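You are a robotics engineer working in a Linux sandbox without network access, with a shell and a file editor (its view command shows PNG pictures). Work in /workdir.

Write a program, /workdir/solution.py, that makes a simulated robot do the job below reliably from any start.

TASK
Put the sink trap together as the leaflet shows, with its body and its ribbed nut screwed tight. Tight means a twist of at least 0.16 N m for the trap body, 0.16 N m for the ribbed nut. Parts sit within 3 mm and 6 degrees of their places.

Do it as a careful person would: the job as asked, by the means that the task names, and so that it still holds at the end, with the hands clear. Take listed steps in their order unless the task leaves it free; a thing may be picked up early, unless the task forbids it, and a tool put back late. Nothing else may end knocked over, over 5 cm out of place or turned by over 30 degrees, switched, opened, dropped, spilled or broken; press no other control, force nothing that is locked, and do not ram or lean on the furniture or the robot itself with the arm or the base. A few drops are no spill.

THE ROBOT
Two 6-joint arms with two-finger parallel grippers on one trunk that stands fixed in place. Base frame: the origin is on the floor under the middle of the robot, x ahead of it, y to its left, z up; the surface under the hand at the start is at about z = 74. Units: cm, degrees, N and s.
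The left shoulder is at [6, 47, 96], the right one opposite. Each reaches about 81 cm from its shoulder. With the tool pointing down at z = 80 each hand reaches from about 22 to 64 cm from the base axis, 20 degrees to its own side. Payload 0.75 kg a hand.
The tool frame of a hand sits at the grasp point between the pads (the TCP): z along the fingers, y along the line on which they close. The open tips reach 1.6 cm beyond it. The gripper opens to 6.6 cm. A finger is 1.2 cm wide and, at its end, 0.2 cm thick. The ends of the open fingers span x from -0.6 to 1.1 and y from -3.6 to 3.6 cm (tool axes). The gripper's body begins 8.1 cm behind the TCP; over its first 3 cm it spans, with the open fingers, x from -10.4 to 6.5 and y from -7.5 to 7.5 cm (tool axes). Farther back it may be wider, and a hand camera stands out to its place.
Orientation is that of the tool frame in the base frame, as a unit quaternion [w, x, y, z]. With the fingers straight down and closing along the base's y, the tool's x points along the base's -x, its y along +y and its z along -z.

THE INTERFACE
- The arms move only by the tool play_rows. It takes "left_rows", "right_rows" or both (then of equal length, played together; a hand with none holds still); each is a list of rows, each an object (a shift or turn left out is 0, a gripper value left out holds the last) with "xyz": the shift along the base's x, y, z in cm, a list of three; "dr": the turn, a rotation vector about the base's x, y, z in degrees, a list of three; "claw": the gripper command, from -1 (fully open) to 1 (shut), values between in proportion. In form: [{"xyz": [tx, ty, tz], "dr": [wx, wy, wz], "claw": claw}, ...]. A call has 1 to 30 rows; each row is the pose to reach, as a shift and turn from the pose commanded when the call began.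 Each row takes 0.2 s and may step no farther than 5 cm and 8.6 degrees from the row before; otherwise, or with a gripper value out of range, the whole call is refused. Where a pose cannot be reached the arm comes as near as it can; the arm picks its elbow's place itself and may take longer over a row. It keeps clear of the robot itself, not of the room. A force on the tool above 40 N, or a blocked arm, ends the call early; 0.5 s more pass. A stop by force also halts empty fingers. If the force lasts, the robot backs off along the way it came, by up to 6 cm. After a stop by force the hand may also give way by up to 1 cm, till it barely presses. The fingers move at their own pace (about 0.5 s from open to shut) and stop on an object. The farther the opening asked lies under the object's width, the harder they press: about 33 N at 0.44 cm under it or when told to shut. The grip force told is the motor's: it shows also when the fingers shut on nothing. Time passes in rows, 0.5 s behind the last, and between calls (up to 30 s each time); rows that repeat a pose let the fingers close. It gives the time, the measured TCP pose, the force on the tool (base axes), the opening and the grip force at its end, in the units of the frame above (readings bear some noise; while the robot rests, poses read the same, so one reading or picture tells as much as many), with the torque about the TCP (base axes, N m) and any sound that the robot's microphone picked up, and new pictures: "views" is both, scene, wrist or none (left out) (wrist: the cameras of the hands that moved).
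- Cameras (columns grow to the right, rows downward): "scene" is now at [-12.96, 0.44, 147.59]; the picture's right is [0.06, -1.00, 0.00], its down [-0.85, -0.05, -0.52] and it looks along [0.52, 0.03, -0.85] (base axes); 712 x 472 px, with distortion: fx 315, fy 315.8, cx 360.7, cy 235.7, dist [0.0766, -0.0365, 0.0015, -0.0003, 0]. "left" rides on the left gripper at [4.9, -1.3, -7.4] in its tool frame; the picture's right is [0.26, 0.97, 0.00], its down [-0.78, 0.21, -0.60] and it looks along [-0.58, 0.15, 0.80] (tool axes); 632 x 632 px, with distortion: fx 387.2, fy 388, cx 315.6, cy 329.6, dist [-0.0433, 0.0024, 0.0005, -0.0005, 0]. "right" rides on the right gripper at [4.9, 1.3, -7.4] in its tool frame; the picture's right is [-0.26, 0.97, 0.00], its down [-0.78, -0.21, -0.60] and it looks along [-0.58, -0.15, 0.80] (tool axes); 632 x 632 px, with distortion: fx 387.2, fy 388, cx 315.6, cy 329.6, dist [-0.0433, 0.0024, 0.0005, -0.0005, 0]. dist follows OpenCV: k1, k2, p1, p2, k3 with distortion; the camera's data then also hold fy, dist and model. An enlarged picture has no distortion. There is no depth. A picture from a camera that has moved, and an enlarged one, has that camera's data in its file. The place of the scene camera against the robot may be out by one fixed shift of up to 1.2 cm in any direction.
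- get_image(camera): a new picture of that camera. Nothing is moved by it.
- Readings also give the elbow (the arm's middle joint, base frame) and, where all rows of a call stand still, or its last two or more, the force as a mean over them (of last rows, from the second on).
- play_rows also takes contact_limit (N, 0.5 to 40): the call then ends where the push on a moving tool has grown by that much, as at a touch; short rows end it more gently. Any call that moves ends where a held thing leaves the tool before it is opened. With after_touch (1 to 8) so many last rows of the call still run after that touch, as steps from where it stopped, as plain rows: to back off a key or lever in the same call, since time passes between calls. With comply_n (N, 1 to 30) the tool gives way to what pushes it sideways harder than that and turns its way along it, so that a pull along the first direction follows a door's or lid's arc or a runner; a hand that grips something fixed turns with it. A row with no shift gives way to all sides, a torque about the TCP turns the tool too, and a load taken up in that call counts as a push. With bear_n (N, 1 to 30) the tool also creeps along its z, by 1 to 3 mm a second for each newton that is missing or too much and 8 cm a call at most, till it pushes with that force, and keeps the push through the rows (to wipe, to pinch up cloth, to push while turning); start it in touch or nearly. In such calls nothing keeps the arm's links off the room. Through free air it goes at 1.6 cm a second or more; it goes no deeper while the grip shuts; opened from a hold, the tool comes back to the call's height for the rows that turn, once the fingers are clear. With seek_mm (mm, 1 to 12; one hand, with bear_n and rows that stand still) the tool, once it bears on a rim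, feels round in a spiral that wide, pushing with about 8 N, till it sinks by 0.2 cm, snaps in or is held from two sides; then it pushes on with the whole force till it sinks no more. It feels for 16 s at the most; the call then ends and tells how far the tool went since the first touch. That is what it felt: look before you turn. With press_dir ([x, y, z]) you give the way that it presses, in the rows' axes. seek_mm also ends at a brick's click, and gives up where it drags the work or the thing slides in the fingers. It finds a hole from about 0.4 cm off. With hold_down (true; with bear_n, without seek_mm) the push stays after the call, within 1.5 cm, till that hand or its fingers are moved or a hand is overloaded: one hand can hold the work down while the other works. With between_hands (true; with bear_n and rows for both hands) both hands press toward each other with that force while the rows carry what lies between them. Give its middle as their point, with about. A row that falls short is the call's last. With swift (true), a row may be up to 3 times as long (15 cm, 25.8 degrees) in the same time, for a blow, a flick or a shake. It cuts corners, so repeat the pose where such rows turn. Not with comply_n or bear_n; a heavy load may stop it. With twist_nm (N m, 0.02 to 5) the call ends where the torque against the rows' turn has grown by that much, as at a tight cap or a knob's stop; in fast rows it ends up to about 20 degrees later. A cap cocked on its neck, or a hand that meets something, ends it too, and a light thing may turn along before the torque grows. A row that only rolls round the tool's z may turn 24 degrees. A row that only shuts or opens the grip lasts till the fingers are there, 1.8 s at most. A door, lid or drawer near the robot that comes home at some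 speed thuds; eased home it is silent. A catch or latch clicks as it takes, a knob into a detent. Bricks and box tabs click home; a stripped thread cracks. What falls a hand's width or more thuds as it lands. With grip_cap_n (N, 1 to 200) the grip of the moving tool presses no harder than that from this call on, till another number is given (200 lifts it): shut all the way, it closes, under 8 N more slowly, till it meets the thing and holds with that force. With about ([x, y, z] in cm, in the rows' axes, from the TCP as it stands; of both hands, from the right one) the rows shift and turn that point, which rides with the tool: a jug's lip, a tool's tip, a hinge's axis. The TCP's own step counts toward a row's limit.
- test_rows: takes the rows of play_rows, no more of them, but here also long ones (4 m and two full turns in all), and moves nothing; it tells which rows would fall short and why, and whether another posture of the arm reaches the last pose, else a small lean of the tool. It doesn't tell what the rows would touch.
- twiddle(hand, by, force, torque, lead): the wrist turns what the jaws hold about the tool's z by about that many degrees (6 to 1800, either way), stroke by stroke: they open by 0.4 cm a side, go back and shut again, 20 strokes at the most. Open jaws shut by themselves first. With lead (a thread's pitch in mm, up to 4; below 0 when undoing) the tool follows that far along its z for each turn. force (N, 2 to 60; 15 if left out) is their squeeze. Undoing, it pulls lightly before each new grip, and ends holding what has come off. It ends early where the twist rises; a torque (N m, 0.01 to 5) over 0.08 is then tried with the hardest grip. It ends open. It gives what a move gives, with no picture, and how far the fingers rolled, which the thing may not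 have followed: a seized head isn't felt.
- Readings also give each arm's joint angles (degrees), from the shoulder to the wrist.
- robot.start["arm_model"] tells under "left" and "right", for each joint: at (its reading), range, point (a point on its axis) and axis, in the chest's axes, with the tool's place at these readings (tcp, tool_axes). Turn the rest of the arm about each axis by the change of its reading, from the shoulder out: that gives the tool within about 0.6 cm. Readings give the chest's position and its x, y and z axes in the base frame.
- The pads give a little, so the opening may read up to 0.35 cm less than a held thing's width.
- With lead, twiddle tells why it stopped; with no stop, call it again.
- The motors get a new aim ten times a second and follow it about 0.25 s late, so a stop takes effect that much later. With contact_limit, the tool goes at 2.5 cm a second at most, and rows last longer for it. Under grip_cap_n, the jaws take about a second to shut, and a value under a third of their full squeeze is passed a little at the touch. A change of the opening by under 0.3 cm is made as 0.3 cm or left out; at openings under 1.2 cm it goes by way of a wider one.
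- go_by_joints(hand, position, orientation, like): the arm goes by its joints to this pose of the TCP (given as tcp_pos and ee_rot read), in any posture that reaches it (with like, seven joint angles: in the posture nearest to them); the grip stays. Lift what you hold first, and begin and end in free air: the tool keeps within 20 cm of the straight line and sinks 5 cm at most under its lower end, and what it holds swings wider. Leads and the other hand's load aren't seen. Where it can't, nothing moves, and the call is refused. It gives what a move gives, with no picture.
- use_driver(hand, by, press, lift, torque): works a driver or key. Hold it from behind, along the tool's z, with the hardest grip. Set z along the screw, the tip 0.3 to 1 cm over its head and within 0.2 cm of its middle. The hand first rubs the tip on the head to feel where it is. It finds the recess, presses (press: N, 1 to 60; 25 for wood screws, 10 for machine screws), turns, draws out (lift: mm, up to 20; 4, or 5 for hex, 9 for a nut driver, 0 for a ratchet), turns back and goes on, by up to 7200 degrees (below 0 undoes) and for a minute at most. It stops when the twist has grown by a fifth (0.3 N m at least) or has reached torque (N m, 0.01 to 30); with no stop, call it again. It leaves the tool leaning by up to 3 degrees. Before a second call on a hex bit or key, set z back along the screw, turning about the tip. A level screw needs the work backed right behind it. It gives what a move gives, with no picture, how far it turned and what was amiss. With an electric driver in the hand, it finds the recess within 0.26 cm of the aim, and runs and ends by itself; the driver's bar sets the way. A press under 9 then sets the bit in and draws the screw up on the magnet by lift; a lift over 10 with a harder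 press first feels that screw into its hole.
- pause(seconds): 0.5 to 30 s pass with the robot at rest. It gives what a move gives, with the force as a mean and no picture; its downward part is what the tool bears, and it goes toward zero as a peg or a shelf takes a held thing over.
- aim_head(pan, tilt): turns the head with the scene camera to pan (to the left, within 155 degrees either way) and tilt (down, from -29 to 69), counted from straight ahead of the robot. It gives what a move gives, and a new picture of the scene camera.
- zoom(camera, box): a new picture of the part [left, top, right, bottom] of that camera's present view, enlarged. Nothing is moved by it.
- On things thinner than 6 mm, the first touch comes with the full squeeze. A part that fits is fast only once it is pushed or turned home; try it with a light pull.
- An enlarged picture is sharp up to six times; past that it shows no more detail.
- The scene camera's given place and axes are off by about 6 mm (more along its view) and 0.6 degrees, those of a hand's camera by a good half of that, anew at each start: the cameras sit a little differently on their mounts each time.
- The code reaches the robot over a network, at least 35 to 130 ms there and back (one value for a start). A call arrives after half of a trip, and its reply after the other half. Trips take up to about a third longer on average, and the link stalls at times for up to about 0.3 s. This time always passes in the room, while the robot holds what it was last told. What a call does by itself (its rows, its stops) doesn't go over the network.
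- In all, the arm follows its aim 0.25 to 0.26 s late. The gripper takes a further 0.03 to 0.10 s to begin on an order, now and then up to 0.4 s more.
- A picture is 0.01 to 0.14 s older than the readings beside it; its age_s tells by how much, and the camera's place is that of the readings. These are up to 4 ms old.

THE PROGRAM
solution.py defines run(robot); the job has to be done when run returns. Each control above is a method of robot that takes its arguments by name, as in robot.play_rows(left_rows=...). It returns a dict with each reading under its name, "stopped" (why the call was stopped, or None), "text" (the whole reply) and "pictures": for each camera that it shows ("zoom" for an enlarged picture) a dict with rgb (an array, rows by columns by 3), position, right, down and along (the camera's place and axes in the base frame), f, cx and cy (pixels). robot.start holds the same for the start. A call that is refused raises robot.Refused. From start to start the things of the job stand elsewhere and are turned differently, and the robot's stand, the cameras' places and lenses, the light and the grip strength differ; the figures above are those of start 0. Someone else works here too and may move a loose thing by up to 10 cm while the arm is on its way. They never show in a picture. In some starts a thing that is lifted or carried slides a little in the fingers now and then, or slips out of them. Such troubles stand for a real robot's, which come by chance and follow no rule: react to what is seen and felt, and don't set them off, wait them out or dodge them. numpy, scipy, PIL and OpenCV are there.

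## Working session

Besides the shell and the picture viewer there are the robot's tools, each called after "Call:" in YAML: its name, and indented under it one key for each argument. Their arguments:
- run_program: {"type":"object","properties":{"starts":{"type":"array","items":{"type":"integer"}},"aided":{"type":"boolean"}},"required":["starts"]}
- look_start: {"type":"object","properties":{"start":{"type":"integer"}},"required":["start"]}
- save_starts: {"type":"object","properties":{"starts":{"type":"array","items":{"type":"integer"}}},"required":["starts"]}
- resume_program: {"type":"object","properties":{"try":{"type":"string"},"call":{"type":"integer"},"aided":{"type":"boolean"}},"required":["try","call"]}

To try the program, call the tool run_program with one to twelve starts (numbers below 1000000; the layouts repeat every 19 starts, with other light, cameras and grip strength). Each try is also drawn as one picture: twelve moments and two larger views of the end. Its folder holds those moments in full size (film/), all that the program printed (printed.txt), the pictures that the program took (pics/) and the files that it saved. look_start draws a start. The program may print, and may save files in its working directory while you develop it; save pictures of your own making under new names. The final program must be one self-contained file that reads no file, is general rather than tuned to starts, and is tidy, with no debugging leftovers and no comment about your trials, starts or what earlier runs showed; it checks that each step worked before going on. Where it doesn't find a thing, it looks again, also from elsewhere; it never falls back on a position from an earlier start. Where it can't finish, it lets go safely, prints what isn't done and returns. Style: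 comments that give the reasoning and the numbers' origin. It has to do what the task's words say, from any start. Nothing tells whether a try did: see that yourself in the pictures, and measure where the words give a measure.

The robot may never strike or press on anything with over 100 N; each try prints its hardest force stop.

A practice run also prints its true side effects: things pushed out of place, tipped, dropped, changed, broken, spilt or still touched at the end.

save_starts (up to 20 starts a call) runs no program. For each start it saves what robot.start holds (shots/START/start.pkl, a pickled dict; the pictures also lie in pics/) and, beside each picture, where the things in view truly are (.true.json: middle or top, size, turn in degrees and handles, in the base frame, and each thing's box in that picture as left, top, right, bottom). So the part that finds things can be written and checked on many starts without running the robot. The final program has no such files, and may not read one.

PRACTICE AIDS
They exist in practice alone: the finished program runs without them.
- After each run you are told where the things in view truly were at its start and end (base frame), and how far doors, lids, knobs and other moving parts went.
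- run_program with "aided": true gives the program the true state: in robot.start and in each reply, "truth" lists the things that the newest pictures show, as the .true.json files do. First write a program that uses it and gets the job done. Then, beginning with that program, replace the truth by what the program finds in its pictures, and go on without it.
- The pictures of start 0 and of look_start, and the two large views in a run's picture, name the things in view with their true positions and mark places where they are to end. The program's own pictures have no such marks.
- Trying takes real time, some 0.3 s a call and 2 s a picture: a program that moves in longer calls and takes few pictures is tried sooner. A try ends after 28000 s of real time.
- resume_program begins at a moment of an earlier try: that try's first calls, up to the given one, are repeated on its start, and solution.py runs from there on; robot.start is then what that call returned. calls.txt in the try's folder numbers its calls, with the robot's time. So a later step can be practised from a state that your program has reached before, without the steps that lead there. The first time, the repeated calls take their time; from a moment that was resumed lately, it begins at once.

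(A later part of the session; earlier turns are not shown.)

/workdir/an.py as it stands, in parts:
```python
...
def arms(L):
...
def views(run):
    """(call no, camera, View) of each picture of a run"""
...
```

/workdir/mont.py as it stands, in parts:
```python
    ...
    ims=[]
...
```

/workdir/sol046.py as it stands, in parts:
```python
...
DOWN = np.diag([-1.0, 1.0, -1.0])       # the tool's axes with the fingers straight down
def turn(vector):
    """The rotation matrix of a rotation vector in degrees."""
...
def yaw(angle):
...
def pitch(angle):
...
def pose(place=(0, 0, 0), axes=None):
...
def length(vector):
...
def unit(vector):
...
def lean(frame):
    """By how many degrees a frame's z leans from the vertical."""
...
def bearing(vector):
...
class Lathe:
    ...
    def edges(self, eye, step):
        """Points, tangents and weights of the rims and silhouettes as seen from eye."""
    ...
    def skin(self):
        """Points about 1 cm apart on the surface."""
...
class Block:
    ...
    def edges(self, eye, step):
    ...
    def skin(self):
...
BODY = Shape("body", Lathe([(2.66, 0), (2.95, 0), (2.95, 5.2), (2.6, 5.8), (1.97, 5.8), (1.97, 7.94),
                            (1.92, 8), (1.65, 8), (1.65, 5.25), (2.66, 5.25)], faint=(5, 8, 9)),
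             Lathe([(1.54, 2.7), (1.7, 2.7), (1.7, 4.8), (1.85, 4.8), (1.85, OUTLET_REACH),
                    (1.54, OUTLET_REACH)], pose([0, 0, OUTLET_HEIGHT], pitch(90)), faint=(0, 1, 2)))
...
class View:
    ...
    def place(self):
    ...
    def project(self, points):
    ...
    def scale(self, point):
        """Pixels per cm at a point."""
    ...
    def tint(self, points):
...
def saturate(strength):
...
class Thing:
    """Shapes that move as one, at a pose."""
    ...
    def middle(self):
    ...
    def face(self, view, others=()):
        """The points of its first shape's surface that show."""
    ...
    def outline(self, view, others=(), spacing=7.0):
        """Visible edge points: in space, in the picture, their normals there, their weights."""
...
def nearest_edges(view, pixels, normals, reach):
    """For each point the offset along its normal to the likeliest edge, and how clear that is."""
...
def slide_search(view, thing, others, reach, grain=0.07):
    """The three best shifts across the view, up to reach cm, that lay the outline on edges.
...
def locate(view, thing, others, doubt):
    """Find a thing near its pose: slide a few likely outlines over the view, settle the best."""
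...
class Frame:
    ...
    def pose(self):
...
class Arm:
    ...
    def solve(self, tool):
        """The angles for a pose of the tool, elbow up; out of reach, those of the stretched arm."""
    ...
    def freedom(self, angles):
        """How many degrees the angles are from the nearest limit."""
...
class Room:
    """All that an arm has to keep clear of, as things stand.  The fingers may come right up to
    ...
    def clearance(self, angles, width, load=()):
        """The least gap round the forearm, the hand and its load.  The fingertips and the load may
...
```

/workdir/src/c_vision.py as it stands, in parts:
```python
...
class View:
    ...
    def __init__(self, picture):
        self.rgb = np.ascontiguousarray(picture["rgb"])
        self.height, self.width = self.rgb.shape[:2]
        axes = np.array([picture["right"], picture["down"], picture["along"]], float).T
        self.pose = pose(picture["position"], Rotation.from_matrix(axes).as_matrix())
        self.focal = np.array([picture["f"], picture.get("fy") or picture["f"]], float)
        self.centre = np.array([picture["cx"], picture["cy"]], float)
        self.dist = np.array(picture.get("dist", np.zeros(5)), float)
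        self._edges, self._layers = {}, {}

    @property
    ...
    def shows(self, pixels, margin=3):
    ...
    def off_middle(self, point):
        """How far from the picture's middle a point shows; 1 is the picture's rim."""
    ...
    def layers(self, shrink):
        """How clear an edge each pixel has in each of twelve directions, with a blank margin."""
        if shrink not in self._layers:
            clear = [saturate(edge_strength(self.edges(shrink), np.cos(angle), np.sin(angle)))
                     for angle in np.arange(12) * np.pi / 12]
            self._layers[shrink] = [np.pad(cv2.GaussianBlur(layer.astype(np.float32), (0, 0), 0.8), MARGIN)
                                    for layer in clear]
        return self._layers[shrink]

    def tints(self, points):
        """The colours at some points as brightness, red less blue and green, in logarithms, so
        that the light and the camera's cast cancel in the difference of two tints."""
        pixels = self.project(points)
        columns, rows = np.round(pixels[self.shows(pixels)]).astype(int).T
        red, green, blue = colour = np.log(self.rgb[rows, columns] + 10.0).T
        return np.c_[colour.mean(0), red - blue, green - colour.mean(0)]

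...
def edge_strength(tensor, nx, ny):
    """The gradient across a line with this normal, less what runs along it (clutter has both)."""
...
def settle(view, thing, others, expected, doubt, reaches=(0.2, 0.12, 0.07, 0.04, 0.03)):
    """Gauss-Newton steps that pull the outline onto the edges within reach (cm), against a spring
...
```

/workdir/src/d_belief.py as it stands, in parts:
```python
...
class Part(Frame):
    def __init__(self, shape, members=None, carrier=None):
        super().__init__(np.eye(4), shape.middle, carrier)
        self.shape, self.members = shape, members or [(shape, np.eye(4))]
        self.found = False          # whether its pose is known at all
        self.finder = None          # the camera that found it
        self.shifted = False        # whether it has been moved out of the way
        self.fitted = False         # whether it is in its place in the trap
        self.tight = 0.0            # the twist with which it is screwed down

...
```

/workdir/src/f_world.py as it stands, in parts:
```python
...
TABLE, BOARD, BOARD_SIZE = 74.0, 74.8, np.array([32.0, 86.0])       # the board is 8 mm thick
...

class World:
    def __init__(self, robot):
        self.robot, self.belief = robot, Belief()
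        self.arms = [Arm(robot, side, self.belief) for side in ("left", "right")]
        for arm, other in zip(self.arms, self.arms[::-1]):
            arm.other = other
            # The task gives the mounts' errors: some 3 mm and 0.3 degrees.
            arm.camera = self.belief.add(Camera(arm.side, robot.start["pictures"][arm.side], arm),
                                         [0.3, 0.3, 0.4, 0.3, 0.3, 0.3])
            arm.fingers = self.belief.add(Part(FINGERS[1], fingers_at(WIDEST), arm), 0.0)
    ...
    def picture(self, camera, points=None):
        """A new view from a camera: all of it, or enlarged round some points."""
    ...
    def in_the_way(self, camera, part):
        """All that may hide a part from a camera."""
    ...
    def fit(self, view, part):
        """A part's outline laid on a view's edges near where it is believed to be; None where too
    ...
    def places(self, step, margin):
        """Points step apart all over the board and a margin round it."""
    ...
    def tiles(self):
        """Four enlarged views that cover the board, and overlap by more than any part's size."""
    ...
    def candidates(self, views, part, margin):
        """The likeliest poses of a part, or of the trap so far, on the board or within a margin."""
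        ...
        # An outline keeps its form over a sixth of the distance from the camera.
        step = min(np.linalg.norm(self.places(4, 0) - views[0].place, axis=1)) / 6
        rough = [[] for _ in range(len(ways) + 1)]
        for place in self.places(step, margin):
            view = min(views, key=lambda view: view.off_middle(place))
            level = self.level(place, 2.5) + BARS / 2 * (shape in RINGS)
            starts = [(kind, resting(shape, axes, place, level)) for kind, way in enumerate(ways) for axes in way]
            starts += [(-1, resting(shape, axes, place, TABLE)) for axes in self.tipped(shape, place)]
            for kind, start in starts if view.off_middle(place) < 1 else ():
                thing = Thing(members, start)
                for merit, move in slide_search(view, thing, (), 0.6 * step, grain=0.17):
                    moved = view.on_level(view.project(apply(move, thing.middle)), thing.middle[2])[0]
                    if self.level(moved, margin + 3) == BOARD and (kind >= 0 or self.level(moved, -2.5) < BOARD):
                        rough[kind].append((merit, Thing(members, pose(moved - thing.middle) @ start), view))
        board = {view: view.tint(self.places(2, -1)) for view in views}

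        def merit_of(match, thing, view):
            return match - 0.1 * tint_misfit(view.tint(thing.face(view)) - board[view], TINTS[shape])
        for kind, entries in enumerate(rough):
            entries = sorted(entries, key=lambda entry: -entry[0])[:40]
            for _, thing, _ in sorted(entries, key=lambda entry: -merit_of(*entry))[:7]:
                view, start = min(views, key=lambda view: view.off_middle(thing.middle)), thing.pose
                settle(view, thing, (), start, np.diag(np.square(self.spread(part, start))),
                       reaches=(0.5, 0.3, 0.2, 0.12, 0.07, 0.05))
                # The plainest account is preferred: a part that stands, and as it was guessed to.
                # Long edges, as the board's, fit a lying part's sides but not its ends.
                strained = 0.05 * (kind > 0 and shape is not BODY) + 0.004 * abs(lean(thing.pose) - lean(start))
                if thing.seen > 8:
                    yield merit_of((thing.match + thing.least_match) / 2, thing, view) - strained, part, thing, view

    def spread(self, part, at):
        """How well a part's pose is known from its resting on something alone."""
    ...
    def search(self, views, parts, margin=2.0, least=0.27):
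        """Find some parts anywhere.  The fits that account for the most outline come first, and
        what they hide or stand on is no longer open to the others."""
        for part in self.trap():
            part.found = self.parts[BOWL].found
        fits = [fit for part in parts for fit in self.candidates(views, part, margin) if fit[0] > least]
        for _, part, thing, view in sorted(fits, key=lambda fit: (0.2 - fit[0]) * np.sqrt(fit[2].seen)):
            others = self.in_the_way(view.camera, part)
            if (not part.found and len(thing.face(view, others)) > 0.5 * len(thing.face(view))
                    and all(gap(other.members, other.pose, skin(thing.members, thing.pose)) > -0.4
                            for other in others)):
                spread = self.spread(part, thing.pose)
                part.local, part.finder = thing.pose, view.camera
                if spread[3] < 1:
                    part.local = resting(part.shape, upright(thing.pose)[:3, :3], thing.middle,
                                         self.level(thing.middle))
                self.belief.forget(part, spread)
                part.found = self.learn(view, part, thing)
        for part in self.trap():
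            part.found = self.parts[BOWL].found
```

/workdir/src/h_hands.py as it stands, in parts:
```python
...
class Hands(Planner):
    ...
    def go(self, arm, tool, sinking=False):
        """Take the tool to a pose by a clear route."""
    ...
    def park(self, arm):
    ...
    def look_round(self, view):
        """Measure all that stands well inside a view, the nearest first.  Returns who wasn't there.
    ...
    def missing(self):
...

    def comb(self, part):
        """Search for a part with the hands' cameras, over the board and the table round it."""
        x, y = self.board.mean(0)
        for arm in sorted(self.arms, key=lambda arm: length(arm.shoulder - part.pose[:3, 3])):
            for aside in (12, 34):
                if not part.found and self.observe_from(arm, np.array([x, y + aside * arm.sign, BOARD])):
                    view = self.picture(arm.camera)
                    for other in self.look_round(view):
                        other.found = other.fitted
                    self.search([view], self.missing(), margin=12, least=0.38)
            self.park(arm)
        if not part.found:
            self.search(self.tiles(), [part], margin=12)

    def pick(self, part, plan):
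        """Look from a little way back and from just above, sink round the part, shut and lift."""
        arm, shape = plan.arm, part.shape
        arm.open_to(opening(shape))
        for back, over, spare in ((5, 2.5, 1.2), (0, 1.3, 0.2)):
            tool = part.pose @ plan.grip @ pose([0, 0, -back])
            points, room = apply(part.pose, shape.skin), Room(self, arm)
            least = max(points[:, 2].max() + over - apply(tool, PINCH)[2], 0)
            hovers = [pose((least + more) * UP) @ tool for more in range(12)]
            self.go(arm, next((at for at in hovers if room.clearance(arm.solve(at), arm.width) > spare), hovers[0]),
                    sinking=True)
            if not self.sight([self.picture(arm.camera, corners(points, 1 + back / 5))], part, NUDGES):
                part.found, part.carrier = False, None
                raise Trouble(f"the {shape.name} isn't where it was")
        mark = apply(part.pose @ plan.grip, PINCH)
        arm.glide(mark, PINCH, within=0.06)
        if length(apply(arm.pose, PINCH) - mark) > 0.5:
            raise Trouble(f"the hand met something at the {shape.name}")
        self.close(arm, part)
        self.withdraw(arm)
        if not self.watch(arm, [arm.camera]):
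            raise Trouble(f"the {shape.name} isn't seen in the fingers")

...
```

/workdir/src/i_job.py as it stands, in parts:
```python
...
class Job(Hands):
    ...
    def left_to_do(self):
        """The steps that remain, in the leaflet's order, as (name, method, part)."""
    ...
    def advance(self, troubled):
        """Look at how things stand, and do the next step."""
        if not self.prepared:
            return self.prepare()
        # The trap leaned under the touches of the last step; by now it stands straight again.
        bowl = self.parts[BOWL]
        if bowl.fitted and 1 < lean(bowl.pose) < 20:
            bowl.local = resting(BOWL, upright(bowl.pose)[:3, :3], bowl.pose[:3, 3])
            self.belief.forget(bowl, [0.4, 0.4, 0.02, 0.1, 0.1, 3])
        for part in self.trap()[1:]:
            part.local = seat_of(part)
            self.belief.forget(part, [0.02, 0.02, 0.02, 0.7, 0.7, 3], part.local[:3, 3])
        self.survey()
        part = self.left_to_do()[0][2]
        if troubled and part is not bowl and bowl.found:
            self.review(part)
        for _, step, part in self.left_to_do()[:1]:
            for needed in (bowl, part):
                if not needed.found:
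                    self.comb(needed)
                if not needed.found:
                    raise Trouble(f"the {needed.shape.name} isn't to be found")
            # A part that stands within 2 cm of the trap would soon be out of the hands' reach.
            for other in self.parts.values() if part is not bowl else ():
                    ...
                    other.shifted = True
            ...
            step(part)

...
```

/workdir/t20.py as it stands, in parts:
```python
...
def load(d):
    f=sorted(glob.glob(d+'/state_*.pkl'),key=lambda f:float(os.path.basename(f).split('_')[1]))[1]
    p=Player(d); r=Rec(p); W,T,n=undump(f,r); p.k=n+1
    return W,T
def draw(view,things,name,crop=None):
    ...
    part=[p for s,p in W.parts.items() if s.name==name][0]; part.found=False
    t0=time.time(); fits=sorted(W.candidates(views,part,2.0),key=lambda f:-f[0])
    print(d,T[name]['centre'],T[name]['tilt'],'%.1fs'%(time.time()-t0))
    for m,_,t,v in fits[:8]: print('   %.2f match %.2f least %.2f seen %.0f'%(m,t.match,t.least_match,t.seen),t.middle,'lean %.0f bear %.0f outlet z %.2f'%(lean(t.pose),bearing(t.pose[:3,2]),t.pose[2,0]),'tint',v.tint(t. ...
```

```bash
cd /workdir; cat > t21.py <<'E'
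from t20 import *
for d in ['runs/048_start30','runs/047_start11']:
    W,T=load(d); views=W.tiles(); part=W.parts[BODY]
    for vi in (2,3):
      view=views[vi]
      for roll in (11,20):
        A=yaw(23)@turn([93,0,0])@yaw(-roll); at=pose(np.array([55.7,30,77.2])-A@[1.43,0,4],A)
        t=Thing(part.members,at)
        print([round(m,2) for m,_ in slide_search(view,t,(),2,grain=.17)],[round(m,2) for m,_ in slide_search(view,t,(),2)])
        locate(view,t,[],np.diag(np.square([.5,.5,.2,4,4,4])))
        print(d,vi,'match %.2f least %.2f seen %.0f'%(t.match,t.least_match,t.seen),t.middle,'lean %.0f bear %.0f outlet z %.2f'%(lean(t.pose),bearing(t.pose[:3,2]),t.pose[2,0]),'tint',view.tint(t.face(view))-view.tint(W.places(2,-1)))
      draw(view,[(t,(0,0,255))],'v/a.png')
      e=view.edges(1); s=np.sqrt(e[...,0]+e[...,2]); u,v=view.project(t.middle)[0].astype(int)
      sl=np.s_[max(v-70,0):v+70,max(u-90,0):u+90]
      im=np.hstack([cv2.cvtColor(view.rgb,cv2.COLOR_RGB2BGR)[sl],cv2.imread('v/a.png')[sl],cv2.cvtColor((saturate(s)*255).astype(np.uint8),cv2.COLOR_GRAY2BGR)[sl]])
      cv2.imwrite('v/b%s%d.png'%(d[-2:],vi),cv2.resize(im,None,fx=2.5,fy=2.5,interpolation=cv2.INTER_CUBIC))
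import glob
ims=[cv2.imread(f) for f in ['v/b302.png','v/b112.png']]
cv2.imwrite('v/m.png',np.vstack(ims))
E
OMP_NUM_THREADS=1 python3 t21.py
```

```text
[0.27, 0.23, 0.23] [0.31, 0.3, 0.24]
runs/048_start30 2 match 0.42 least 0.08 seen 49 [54.75 29.04 77.54] lean 93 bear -68 outlet z -0.32 tint [ 0.22  0.19 -0.01]
[0.25, 0.25, 0.21] [0.37, 0.31, 0.26]
runs/048_start30 2 match 0.47 least 0.08 seen 47 [54.59 28.98 77.72] lean 93 bear -68 outlet z -0.40 tint [ 0.19  0.19 -0.01]
[0.27, 0.23, 0.23] [0.33, 0.32, 0.26]
runs/048_start30 3 match 0.37 least 0.07 seen 52 [54.75 29.03 77.54] lean 93 bear -68 outlet z -0.21 tint [ 0.18  0.19 -0.01]
[0.27, 0.26, 0.23] [0.4, 0.31, 0.29]
runs/048_start30 3 match 0.50 least 0.07 seen 46 [54.6  28.98 77.72] lean 93 bear -68 outlet z -0.39 tint [ 0.15  0.18 -0.01]
[0.24, 0.21, 0.16] [0.3, 0.29, 0.25]
runs/047_start11 2 match 0.40 least 0.08 seen 48 [53.4  29.91 77.4 ] lean 93 bear -67 outlet z -0.32 tint [ 0.26  0.23 -0.01]
[0.24, 0.23, 0.17] [0.35, 0.29, 0.27]
runs/047_start11 2 match 0.45 least 0.08 seen 46 [53.24 29.84 77.57] lean 93 bear -67 outlet z -0.40 tint [ 0.23  0.22 -0.01]
[0.26, 0.21, 0.16] [0.33, 0.3, 0.26]
runs/047_start11 3 match 0.43 least 0.08 seen 48 [53.37 29.9  77.42] lean 93 bear -67 outlet z -0.32 tint [ 0.21  0.21 -0.01]
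[0.25, 0.25, 0.18] [0.37, 0.3, 0.29]
runs/047_start11 3 match 0.49 least 0.08 seen 46 [53.22 29.84 77.59] lean 93 bear -67 outlet z -0.40 tint [ 0.21  0.21 -0.01]
```

View /workdir/v/m.png

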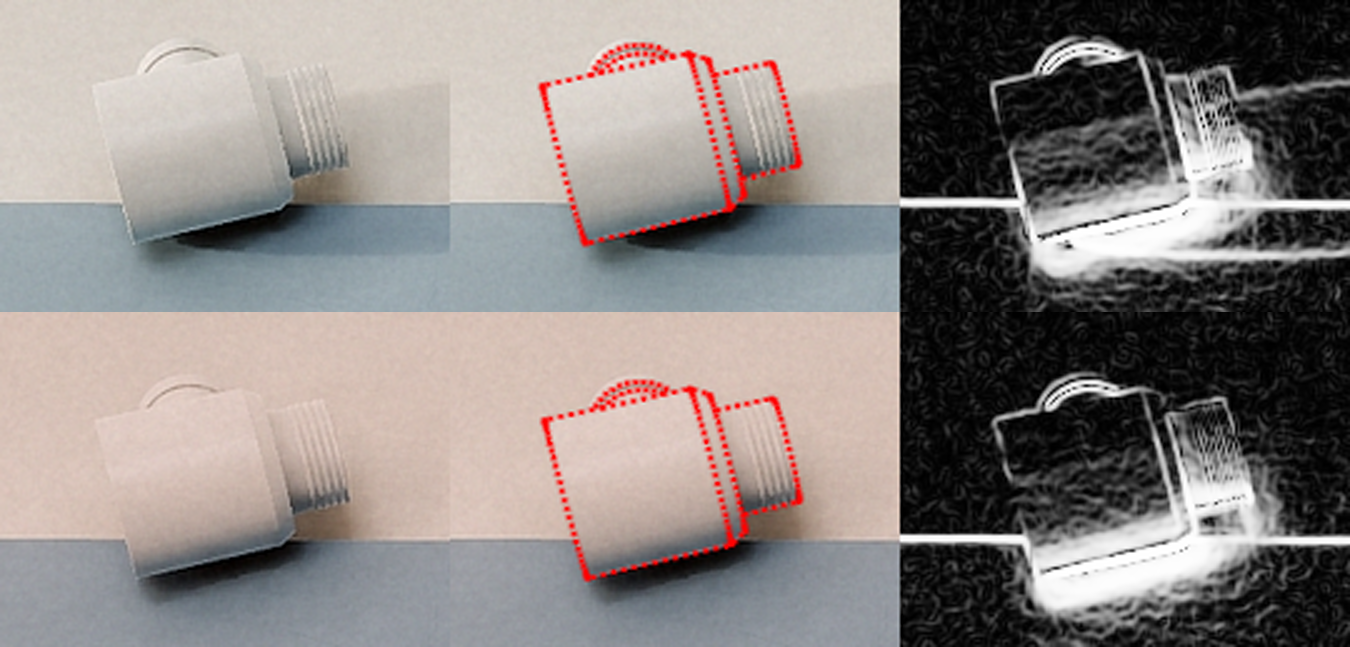

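```bash
cd /workdir; sed -n 182,240p runs/048_start30/calls.txt | tr '\n' ';' | cut -c1-1500; python3 pm.py 048_start30 187-195,211-215,226-238 4 0.55
```

```text
182 333.3 s pause;183 339.4 s play_rows;184 346.1 s play_rows;185 348.6 s play_rows;186 348.7 s zoom;187 348.8 s zoom;188 348.9 s zoom;189 349.0 s zoom;190 364.6 s play_rows;191 365.6 s play_rows;192 372.4 s play_rows;193 374.4 s play_rows;194 374.4 s get_image;195 374.8 s get_image;196 375.2 s zoom;197 375.3 s zoom;198 382.3 s play_rows;199 383.2 s play_rows;200 389.9 s play_rows;201 391.9 s play_rows;202 395.0 s play_rows;203 401.4 s play_rows;204 401.5 s zoom;205 402.6 s go_by_joints;206 403.4 s go_by_joints;207 404.8 s play_rows;208 406.4 s play_rows;209 407.5 s pause;210 412.9 s play_rows;211 413.0 s zoom;212 413.1 s zoom;213 413.1 s zoom;214 413.2 s zoom;215 428.2 s play_rows;216 429.2 s play_rows;217 435.8 s play_rows;218 437.8 s play_rows;219 437.9 s get_image;220 438.2 s get_image;221 438.6 s zoom;222 438.7 s zoom;223 443.0 s zoom;224 443.0 s zoom;225 450.0 s play_rows;226 450.8 s play_rows;227 457.4 s play_rows;228 459.4 s play_rows;229 466.1 s play_rows;230 468.5 s play_rows;231 468.6 s get_image;232 505.1 s play_rows;233 507.5 s play_rows;234 514.2 s play_rows;235 516.4 s play_rows;236 516.5 s get_image;237 553.1 s play_rows;238 555.3 s play_rows;239 556.5 s play_rows;240 561.7 s play_rows;
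149 149 [(187, '218_zoom.png'), (188, '219_zoom.png'), (189, '220_zoom.png'), (194, '226_left.png'), (195, '227_right.png'), (211, '245_zoom.png'), (212, '246_zoom.png'), (213, '247_zoom.png'), (214, '248_zoom.png'), (231, '267_right.png'), (236, '273_left.png')]
```

View /workdir/v/m.png

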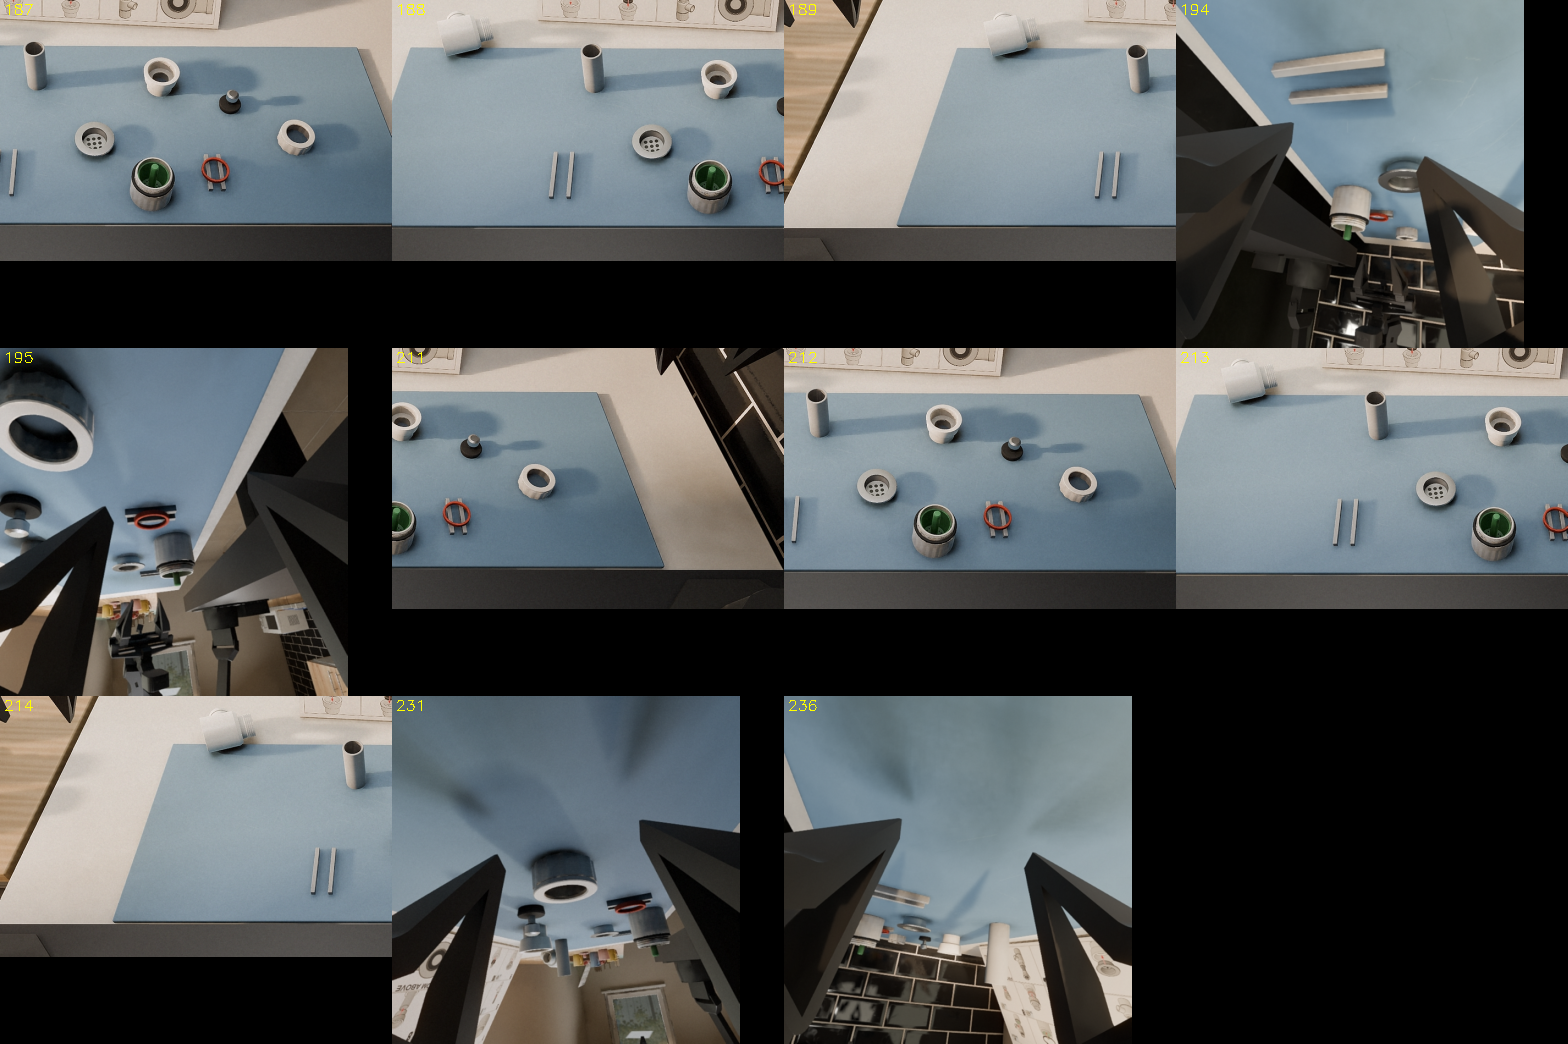

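```bash
cd /workdir; cat > t21.py <<'E'
from t20 import *
ims=[]
for d in ['runs/048_start30','runs/047_start11']:
    W,T=load(d); views=W.tiles(); part=W.parts[BODY]
    view=views[3]
    A=yaw(23)@turn([93,0,0])@yaw(-20); at=pose(np.array([55.7,30,77.2])-A@[1.43,0,4],A)
    t=Thing(part.members,at)
    locate(view,t,[],np.diag(np.square([.5,.5,.2,4,4,4])))
    _,px,n,w=t.outline(view); m=nearest_edges(view,px,n,0.02*view.scale(t.middle)+.7)[1]
    e=view.edges(1); print('scale',view.scale(t.middle),'median',np.sqrt(np.median(e[...,0]+e[...,2])), t.match,t.least_match)
    u,v=view.project(t.middle)[0].astype(int); u0,v0=u-70,max(v-55,0)
    im=cv2.resize(cv2.cvtColor(view.rgb,cv2.COLOR_RGB2BGR)[v0:v0+110,u0:u0+140],None,fx=5,fy=5,interpolation=cv2.INTER_CUBIC)
    for p,k,ww in zip(px,m,w): cv2.circle(im,tuple(((p-[u0,v0]+.5)*5).astype(int)),int(1+5*ww),(0,int(255*k),int(255*(1-k))),-1)
    ims.append(im)
cv2.imwrite('v/m.png',np.hstack(ims))
E
OMP_NUM_THREADS=1 python3 t21.py
```

```text
scale 10.733228842597784 median 0.33333334 0.501436743590683 0.06917749218583727
scale 10.925605167772186 median 0.3333333 0.48672985680821523 0.07511174042109617
```

View /workdir/v/m.png

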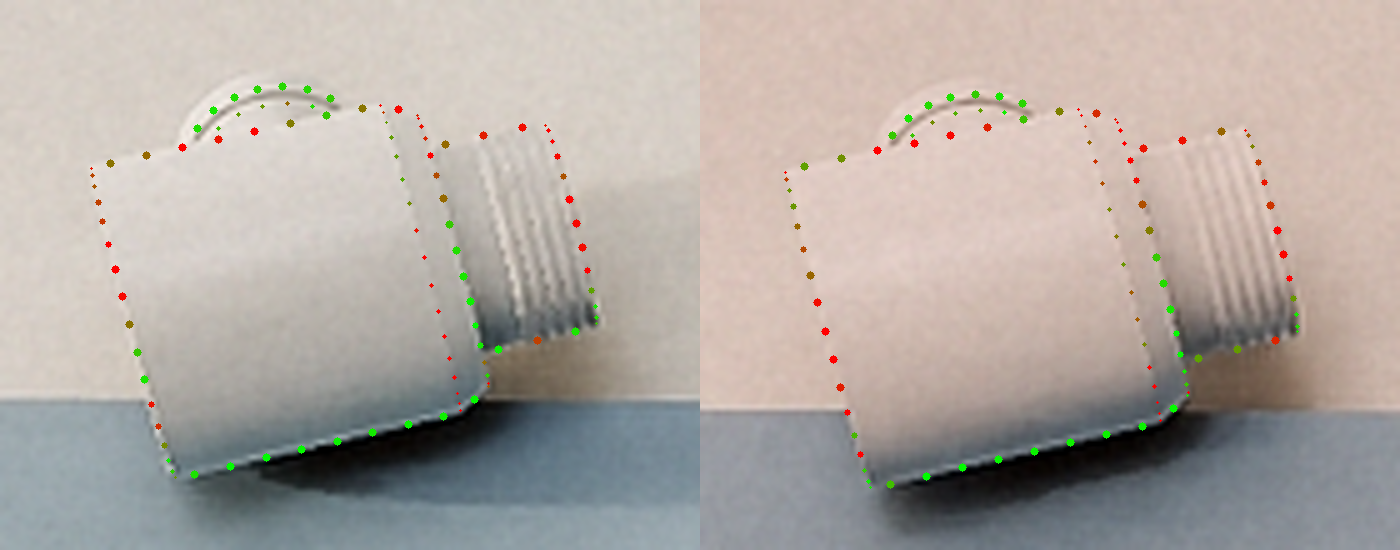

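```bash
cd /workdir; cp -r src src_bak_048; python3 - <<'E'
import re
s=open('src/f_world.py').read()
old=s[s.index("        for kind, entries in enumerate(rough):"):s.index("                view, start = min(views")]
new='''        for kind, entries in enumerate(rough):
            entries = various(sorted(entries, key=lambda entry: -entry[0]), 40)
            for _, thing, _ in various(sorted(entries, key=lambda entry: -merit_of(*entry)), 12):
'''
s=s.replace(old,new)
s=s.replace('''class World:
''','''def various(entries, count):
    """The first of some (merit, thing, view), but no more than three at one place."""
    kept = []
    for entry in entries:
        if len(kept) < count and sum(length(entry[1].middle - other[1].middle) < 3 for other in kept) < 3:
            kept.append(entry)
    return kept


class World:
''')
open('src/f_world.py','w').write(s)
E
OMP_NUM_THREADS=1 python3 t20.py 048_start30 & OMP_NUM_THREADS=1 python3 t20.py 047_start11 > /tmp/o2; wait; cat /tmp/o2
```

```text
runs/048_start30 [55.7, 30.0, 77.2] 93 9.0s
   0.24 match 0.29 least 0.24 seen 59 [ 56.96 -15.64  78.61] lean 4 bear 167 outlet z 0.06 tint [ 0.2   0.28 -0.02]
   0.23 match 0.30 least 0.20 seen 57 [ 57.04 -15.52  78.61] lean 4 bear -113 outlet z 0.03 tint [ 0.21  0.28 -0.01]
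   0.22 match 0.31 least 0.23 seen 40 [ 57.   -15.66  78.76] lean 25 bear -8 outlet z -0.41 tint [ 0.22  0.27 -0.02]
   0.19 match 0.27 least 0.16 seen 56 [ 57.02 -15.5   78.63] lean 5 bear -106 outlet z 0.02 tint [ 0.2   0.28 -0.01]
   0.18 match 0.30 least 0.17 seen 36 [ 57.09 -15.4   78.57] lean 27 bear -2 outlet z -0.45 tint [ 0.22  0.27 -0.01]
   0.17 match 0.24 least 0.22 seen 88 [39.87 -4.04 78.8 ] lean 0 bear -176 outlet z 0.00 tint [-0.01  0.27 -0.01]
   0.15 match 0.22 least 0.17 seen 103 [40.5  -3.99 78.8 ] lean 0 bear -25 outlet z 0.00 tint [ 0.02  0.27 -0.01]
   0.15 match 0.22 least 0.14 seen 76 [ 49.39 -13.89  77.75] lean 89 bear -23 outlet z -0.26 tint [ 0.15  0.24 -0.01]
runs/047_start11 [55.7, 29.9, 77.2] 93 8.9s
   0.21 match 0.29 least 0.27 seen 47 [ 59.17 -15.74  77.74] lean 96 bear 93 outlet z -0.19 tint [ 0.01  0.31 -0.01]
   0.21 match 0.30 least 0.26 seen 65 [ 56.94 -14.36  78.49] lean 7 bear -115 outlet z 0.05 tint [ 0.03  0.3  -0.01]
   0.21 match 0.30 least 0.26 seen 66 [ 56.94 -14.38  78.49] lean 7 bear -119 outlet z 0.06 tint [ 0.03  0.3  -0.01]
   0.20 match 0.29 least 0.25 seen 63 [ 56.95 -14.37  78.49] lean 7 bear -114 outlet z 0.02 tint [-0.    0.3  -0.01]
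   0.18 match 0.27 least 0.22 seen 49 [ 56.79 -14.54  78.75] lean 27 bear -6 outlet z -0.44 tint [ 0.08  0.29 -0.01]
   0.17 match 0.26 least 0.21 seen 50 [ 56.8  -14.55  78.74] lean 26 bear -4 outlet z -0.43 tint [ 0.08  0.3  -0.01]
   0.16 match 0.24 least 0.13 seen 76 [ 49.58 -12.62  77.76] lean 90 bear -9 outlet z -0.18 tint [ 0.09  0.26 -0.01]
   0.15 match 0.24 least 0.13 seen 76 [ 49.97 -12.08  77.74] lean 89 bear -0 outlet z -0.14 tint [ 0.09  0.25 -0.01]
```

```bash
cd /workdir; cat > t22.py <<'E'
from t20 import *
old=various
def spy(entries,count):
    k=old(entries,count)
    if count==40:
        near=[(i,e) for i,e in enumerate(entries) if length(e[1].middle[:2]-[54.3,29.5])<2.5]
        print('kind list',len(entries),'kept min %.2f'%(k[-1][0] if k else 0),[(i,round(e[0],2),int(bearing(e[1].pose[:3,2])),int(lean(e[1].pose))) for i,e in near[:5]])
        print('   places',[(round(e[0],2),*e[1].middle[:2].round(0).astype(int).tolist()) for e in k[::3]])
    return k
import t20; t20.various=spy
for d in ['runs/048_start30']:
    W,T=load(d); views=W.tiles(); part=W.parts[BODY]
    list(W.candidates(views,part,2.0))
    print(min(np.linalg.norm(W.places(4, 0) - views[0].place, axis=1)) / 6)
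    for v in views[2:]:
      for sh in (1,2,3):
        e=v.edges(sh); print(sh,np.sqrt(np.median(e[...,0]+e[...,2])))
E
OMP_NUM_THREADS=1 python3 t22.py
```

```text
kind list 1793 kept min 0.31 [(754, 0.26, 0, 0), (792, 0.25, 0, 0), (884, 0.24, 0, 0), (914, 0.23, 0, 0), (932, 0.23, 0, 0)]
   places [(0.51, 40, -4), (0.48, 41, -12), (0.47, 42, -12), (0.47, 27, 10), (0.45, 31, -30), (0.45, 31, -2), (0.44, 28, 17), (0.42, 26, -17), (0.36, 45, -13), (0.33, 49, 26), (0.33, 48, 4), (0.32, 36, -6), (0.32, 37, -3), (0.31, 47, 6)]
kind list 1990 kept min 0.34 [(160, 0.33, -165, 90), (273, 0.31, -75, 90), (333, 0.29, 180, 90), (436, 0.28, -149, 90), (457, 0.27, -165, 90)]
   places [(0.49, 48, -13), (0.43, 50, -14), (0.42, 40, -6), (0.41, 46, 4), (0.4, 46, -12), (0.38, 35, -2), (0.38, 48, -5), (0.38, 28, 9), (0.37, 27, 15), (0.37, 36, -32), (0.36, 24, -18), (0.35, 44, -24), (0.35, 31, 16), (0.34, 30, 12)]
kind list 1995 kept min 0.34 [(337, 0.29, -150, 90), (389, 0.29, -75, 90), (399, 0.28, -150, 90), (409, 0.28, -75, 90), (442, 0.28, 180, 90)]
   places [(0.5, 48, -13), (0.44, 48, 4), (0.44, 48, -5), (0.43, 48, -4), (0.42, 29, 13), (0.41, 49, -14), (0.38, 39, -3), (0.37, 35, -33), (0.36, 29, 20), (0.35, 35, -2), (0.35, 36, -3), (0.34, 28, 9), (0.34, 34, -2), (0.34, 27, 17)]
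kind list 20 kept min 0.10 []
   places [(0.33, 58, -16), (0.29, 57, -15), (0.18, 22, 9), (0.17, 17, -42), (0.16, 17, -50), (0.14, 57, -28), (0.13, 18, 23)]
13.754400782924343
1 0.3333333
2 0.32124156
3 0.3333333
1 0.33333334
2 0.27369457
3 0.292328
```

```bash
cd /workdir; python3 - <<'E'
def sub(f,a,b):
    s=open(f).read(); assert s.count(a)==1,(f,a,s.count(a)); open(f,'w').write(s.replace(a,b))
sub('src/c_vision.py','''    def tints(self, points):''','''    def blank(self, clouds):
        """Wipe out what shows within the hull of each cloud of points, and 2 pixels round it."""
        mask = np.ones((self.height, self.width), np.uint8)
        for cloud in clouds:
            if ((cloud - self.place) @ self.pose[:3, 2]).min() > 1:
                cv2.fillConvexPoly(mask, cv2.convexHull(self.project(cloud).round().astype(np.int32)), 0)
        self._open, self._layers = cv2.erode(mask, np.ones((5, 5), np.uint8)), {}

    def tints(self, points):''')
sub('src/c_vision.py','''        self._edges, self._layers = {}, {}
''','''        self._edges, self._layers, self._open = {}, {}, np.ones((self.height, self.width), np.uint8)
''')
sub('src/c_vision.py','''            clear = [saturate(edge_strength(self.edges(shrink), np.cos(angle), np.sin(angle)))
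                     for angle in np.arange(12) * np.pi / 12]''','''            tensor = self.edges(shrink) * self._open[::shrink, ::shrink, None]
            clear = [saturate(edge_strength(tensor, np.cos(angle), np.sin(angle)))
                     for angle in np.arange(12) * np.pi / 12]''')
sub('src/f_world.py','''        fits = [fit for part in parts for fit in self.candidates(views, part, margin) if fit[0] > least]
''','''        # A white part on the white table is fainter than any other part's edges, so those go.
        for view in views if parts else ():
            view.blank([skin(other.members, other.pose) for other in self.parts.values() if other.found])
        fits = [fit for part in parts for fit in self.candidates(views, part, margin) if fit[0] > least]
''')
sub('src/f_world.py','''                if thing.seen > 8:
''','''                # The leaflet's drawings can pass for a part, most easily at the picture's rim.
                strained += 0.1 * sum(length((thing.middle - wrong)[:2]) < 6 for wrong in part.denied)
                if thing.seen > 8 and view.shows(view.project(skin(members, thing.pose))).mean() > 0.8:
''')
sub('src/d_belief.py','''        self.shifted = False ''','''        self.denied = []            # places at which a close look didn't bear it out
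        self.sought = False         # whether the hands' cameras have searched for it in vain
        self.shifted = False ''')
E
cat >> t20.py <<'E'
E
sed -i 's/p=Player(d); r=Rec(p); W,T,n=undump(f,r); p.k=n+1/p=Player(d); r=Rec(p); W,T,n=undump(f,r); p.k=n+1\n    for q in W.parts.values(): q.denied=[]; q.sought=False/; s/    t0=time.time(); fits=/    [v.blank([skin(o.members,o.pose) for o in W.parts.values() if o.found]) for v in views]\n    t0=time.time(); fits=/' t20.py
OMP_NUM_THREADS=1 python3 t20.py 048_start30 & OMP_NUM_THREADS=1 python3 t20.py 047_start11 > /tmp/o2; wait; cat /tmp/o2
```

```text
runs/048_start30 [55.7, 30.0, 77.2] 93 8.6s
   0.24 match 0.29 least 0.24 seen 59 [ 56.96 -15.64  78.61] lean 4 bear 167 outlet z 0.06 tint [ 0.2   0.28 -0.02]
   0.23 match 0.30 least 0.20 seen 57 [ 57.04 -15.52  78.61] lean 4 bear -113 outlet z 0.03 tint [ 0.21  0.28 -0.01]
   0.22 match 0.31 least 0.23 seen 40 [ 57.   -15.66  78.76] lean 25 bear -8 outlet z -0.41 tint [ 0.22  0.27 -0.02]
   0.21 match 0.37 least 0.13 seen 48 [ 57.57 -27.54  77.73] lean 95 bear 78 outlet z -0.18 tint [ 0.1   0.31 -0.02]
   0.21 match 0.29 least 0.18 seen 33 [ 57.9  -25.38  77.73] lean 96 bear 77 outlet z -0.19 tint [ 0.24  0.31 -0.02]
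   0.20 match 0.26 least 0.24 seen 52 [53.83 28.58 77.43] lean 91 bear -70 outlet z -0.25 tint [ 0.17  0.19 -0.01]
   0.19 match 0.27 least 0.16 seen 56 [ 57.02 -15.5   78.63] lean 5 bear -106 outlet z 0.02 tint [ 0.2   0.28 -0.01]
   0.19 match 0.23 least 0.19 seen 59 [ 55.05 -20.28  78.92] lean 5 bear -34 outlet z -0.09 tint [ 0.32  0.31 -0.02]
runs/047_start11 [55.7, 29.9, 77.2] 93 9.0s
   0.36 match 0.44 least 0.40 seen 47 [ 59.42 -15.77  77.77] lean 89 bear 89 outlet z -0.19 tint [-0.05  0.32 -0.01]
   0.29 match 0.34 least 0.31 seen 51 [52.37 29.39 77.49] lean 91 bear -68 outlet z -0.28 tint [ 0.18  0.21 -0.01]
   0.21 match 0.29 least 0.27 seen 47 [ 59.17 -15.74  77.74] lean 96 bear 93 outlet z -0.19 tint [ 0.01  0.31 -0.01]
   0.21 match 0.30 least 0.26 seen 65 [ 56.94 -14.36  78.49] lean 7 bear -115 outlet z 0.05 tint [ 0.03  0.3  -0.01]
   0.21 match 0.30 least 0.26 seen 66 [ 56.94 -14.38  78.49] lean 7 bear -119 outlet z 0.06 tint [ 0.03  0.3  -0.01]
   0.20 match 0.32 least 0.26 seen 58 [ 57.   -14.33  78.56] lean 5 bear -47 outlet z -0.06 tint [-0.    0.29 -0.01]
   0.20 match 0.29 least 0.25 seen 63 [ 56.95 -14.37  78.49] lean 7 bear -114 outlet z 0.02 tint [-0.    0.3  -0.01]
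   0.18 match 0.27 least 0.22 seen 49 [ 56.79 -14.54  78.75] lean 27 bear -6 outlet z -0.44 tint [ 0.08  0.29 -0.01]
```

```bash
cd /workdir; python3 - <<'E'
def sub(f,a,b):
    s=open(f).read(); assert s.count(a)==1,(f,a,s.count(a)); open(f,'w').write(s.replace(a,b))
sub('src/c_vision.py','''            if ((cloud - self.place) @ self.pose[:3, 2]).min() > 1:
                cv2.fillConvexPoly(mask, cv2.convexHull(self.project(cloud).round().astype(np.int32)), 0)
''','''            ahead = cloud[(cloud - self.place) @ self.pose[:3, 2] > 1]
            if len(ahead) > 2:
                cv2.fillConvexPoly(mask, cv2.convexHull(self.project(ahead).round().astype(np.int32)), 0)
''')
sub('src/f_world.py','''        for view in views if parts else ():
            view.blank([skin(other.members, other.pose) for other in self.parts.values() if other.found])
''','''        for view in views if parts else ():
            view.blank([skin([member], thing.pose) for thing in self.in_the_way(view.camera, None)
                        for member in thing.members])
''')
sub('src/f_world.py','''                settle(view, thing, (), start, np.diag(np.square(self.spread(part, start))),
                       reaches=(0.5, 0.3, 0.2, 0.12, 0.07, 0.05))
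''','''                spread = self.spread(part, start)
                settle(view, thing, (), start, np.diag(np.square(spread)), reaches=(0.5, 0.3, 0.2, 0.12, 0.07, 0.05))
''')
sub('src/f_world.py','''                # The leaflet's drawings can pass for a part, most easily at the picture's rim.
                strained += 0.1 * sum(length((thing.middle - wrong)[:2]) < 6 for wrong in part.denied)
''','''                # From afar the leaflet's foot and drawings can pass for a part beyond the board.
                strained += 0.15 * (view.camera is self.scene and spread[3] > 5)
                strained += 0.1 * sum(length((thing.middle - wrong)[:2]) < 6 for wrong in part.denied)
''')
sub('src/f_world.py','''            for kind, start in starts if view.off_middle(place) < 1 else ():''','''            # At under 5 pixels to the cm, the rims of a part run together.
            for kind, start in starts if view.off_middle(place) < 1 and view.scale(place) > 5 else ():''')
s=open('src/h_hands.py').read()
old=s[s.index("    def comb(self, part):"):s.index("    def pick(self")]
new='''    def overlook(self, arm, point):
        """Bring a hand's camera 29 cm from a point, so that this shows above the fingers.  They
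        stay 11 cm or more over the board, higher than any part that isn't known to be there."""
        room, ray = Room(self, arm), arm.camera.local[:3, :3] @ unit([0, -0.3, 1])
        for slant, side in itertools.product((0, 10, 20, -10), (0, -30, 30)):
            axes = yaw(bearing(point - arm.shoulder) + side) @ pitch(-slant) @ DOWN
            tool = pose(point - axes @ (ray * 29 + arm.camera.local[:3, 3]), axes)
            if arm.freedom(arm.solve(tool)) > 3 and room.clearance(arm.solve(tool), arm.width) > 2.5:
                self.go(arm, tool)
                return True
        return False

    def comb(self):
        """Search for what is missing with the hands' cameras, over the board and the table round
        it, beginning where it was last seen or suspected."""
        (x, y), sought = self.board.mean(0), self.missing()
        spots = [np.array([x + dx, y + dy, BOARD]) for dx in (-8, 13) for dy in range(-40, 41, 16)]
        for spot in sorted(spots, key=lambda spot: min(length(spot - part.pose[:3, 3]) for part in sought)):
            arm = self.arms[np.argmin(self.reaches(spot))]
            if self.missing():
                self.park(arm.other)
                if self.overlook(arm, spot):
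                    view = self.picture(arm.camera)
                    for other in self.look_round(view):
                        other.found = other.fitted
                    self.search([view], self.missing(), margin=12, least=0.38)
        for arm in self.arms:
            self.park(arm)
        for part in sought:
            part.sought = not part.found

'''
s=s.replace(old,new)
s=s.replace('''                part.found, part.carrier = False, None
                raise''','''                part.found, part.carrier = False, None
                part.denied.append(part.thing().middle)
                raise''')
open('src/h_hands.py','w').write(s)
sub('src/i_job.py','''        for _, step, part in self.left_to_do()[:1]:
            for needed in (bowl, part):
                if not needed.found:
                    self.comb(needed)
''','''        for _, step, part in self.left_to_do()[:1]:
            # Even a part that isn't needed yet has to be found, or a hand might sweep it away.
            if any(other in (bowl, part) or not other.sought for other in self.missing()):
                self.comb()
            for needed in (bowl, part):
''')
E
grep -n "def missing" -A3 src/h_hands.py; cat x3.py; cat build.py
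```

```text
116:    def missing(self):
117-        return [part for part in self.parts.values() if not part.found and not part.carrier]
118-
119-    def survey(self):
_ltd=Job.left_to_do
Job.left_to_do=lambda self:[s for s in _ltd(self) if s[2].shape in (BOWL,BASKET,SEAL)]
TRIES=4
import sys,glob
# python3 build.py [devfile]  -> solution.py
src=''.join(open(f).read() for f in sorted(glob.glob('/workdir/src/*.py')))
for f in sys.argv[1:]: src+='\n\n'+open(f).read()
open('/workdir/solution.py','w').write(src)
compile(src,'solution.py','exec'); print(len(src.split('\n')),'lines')
```

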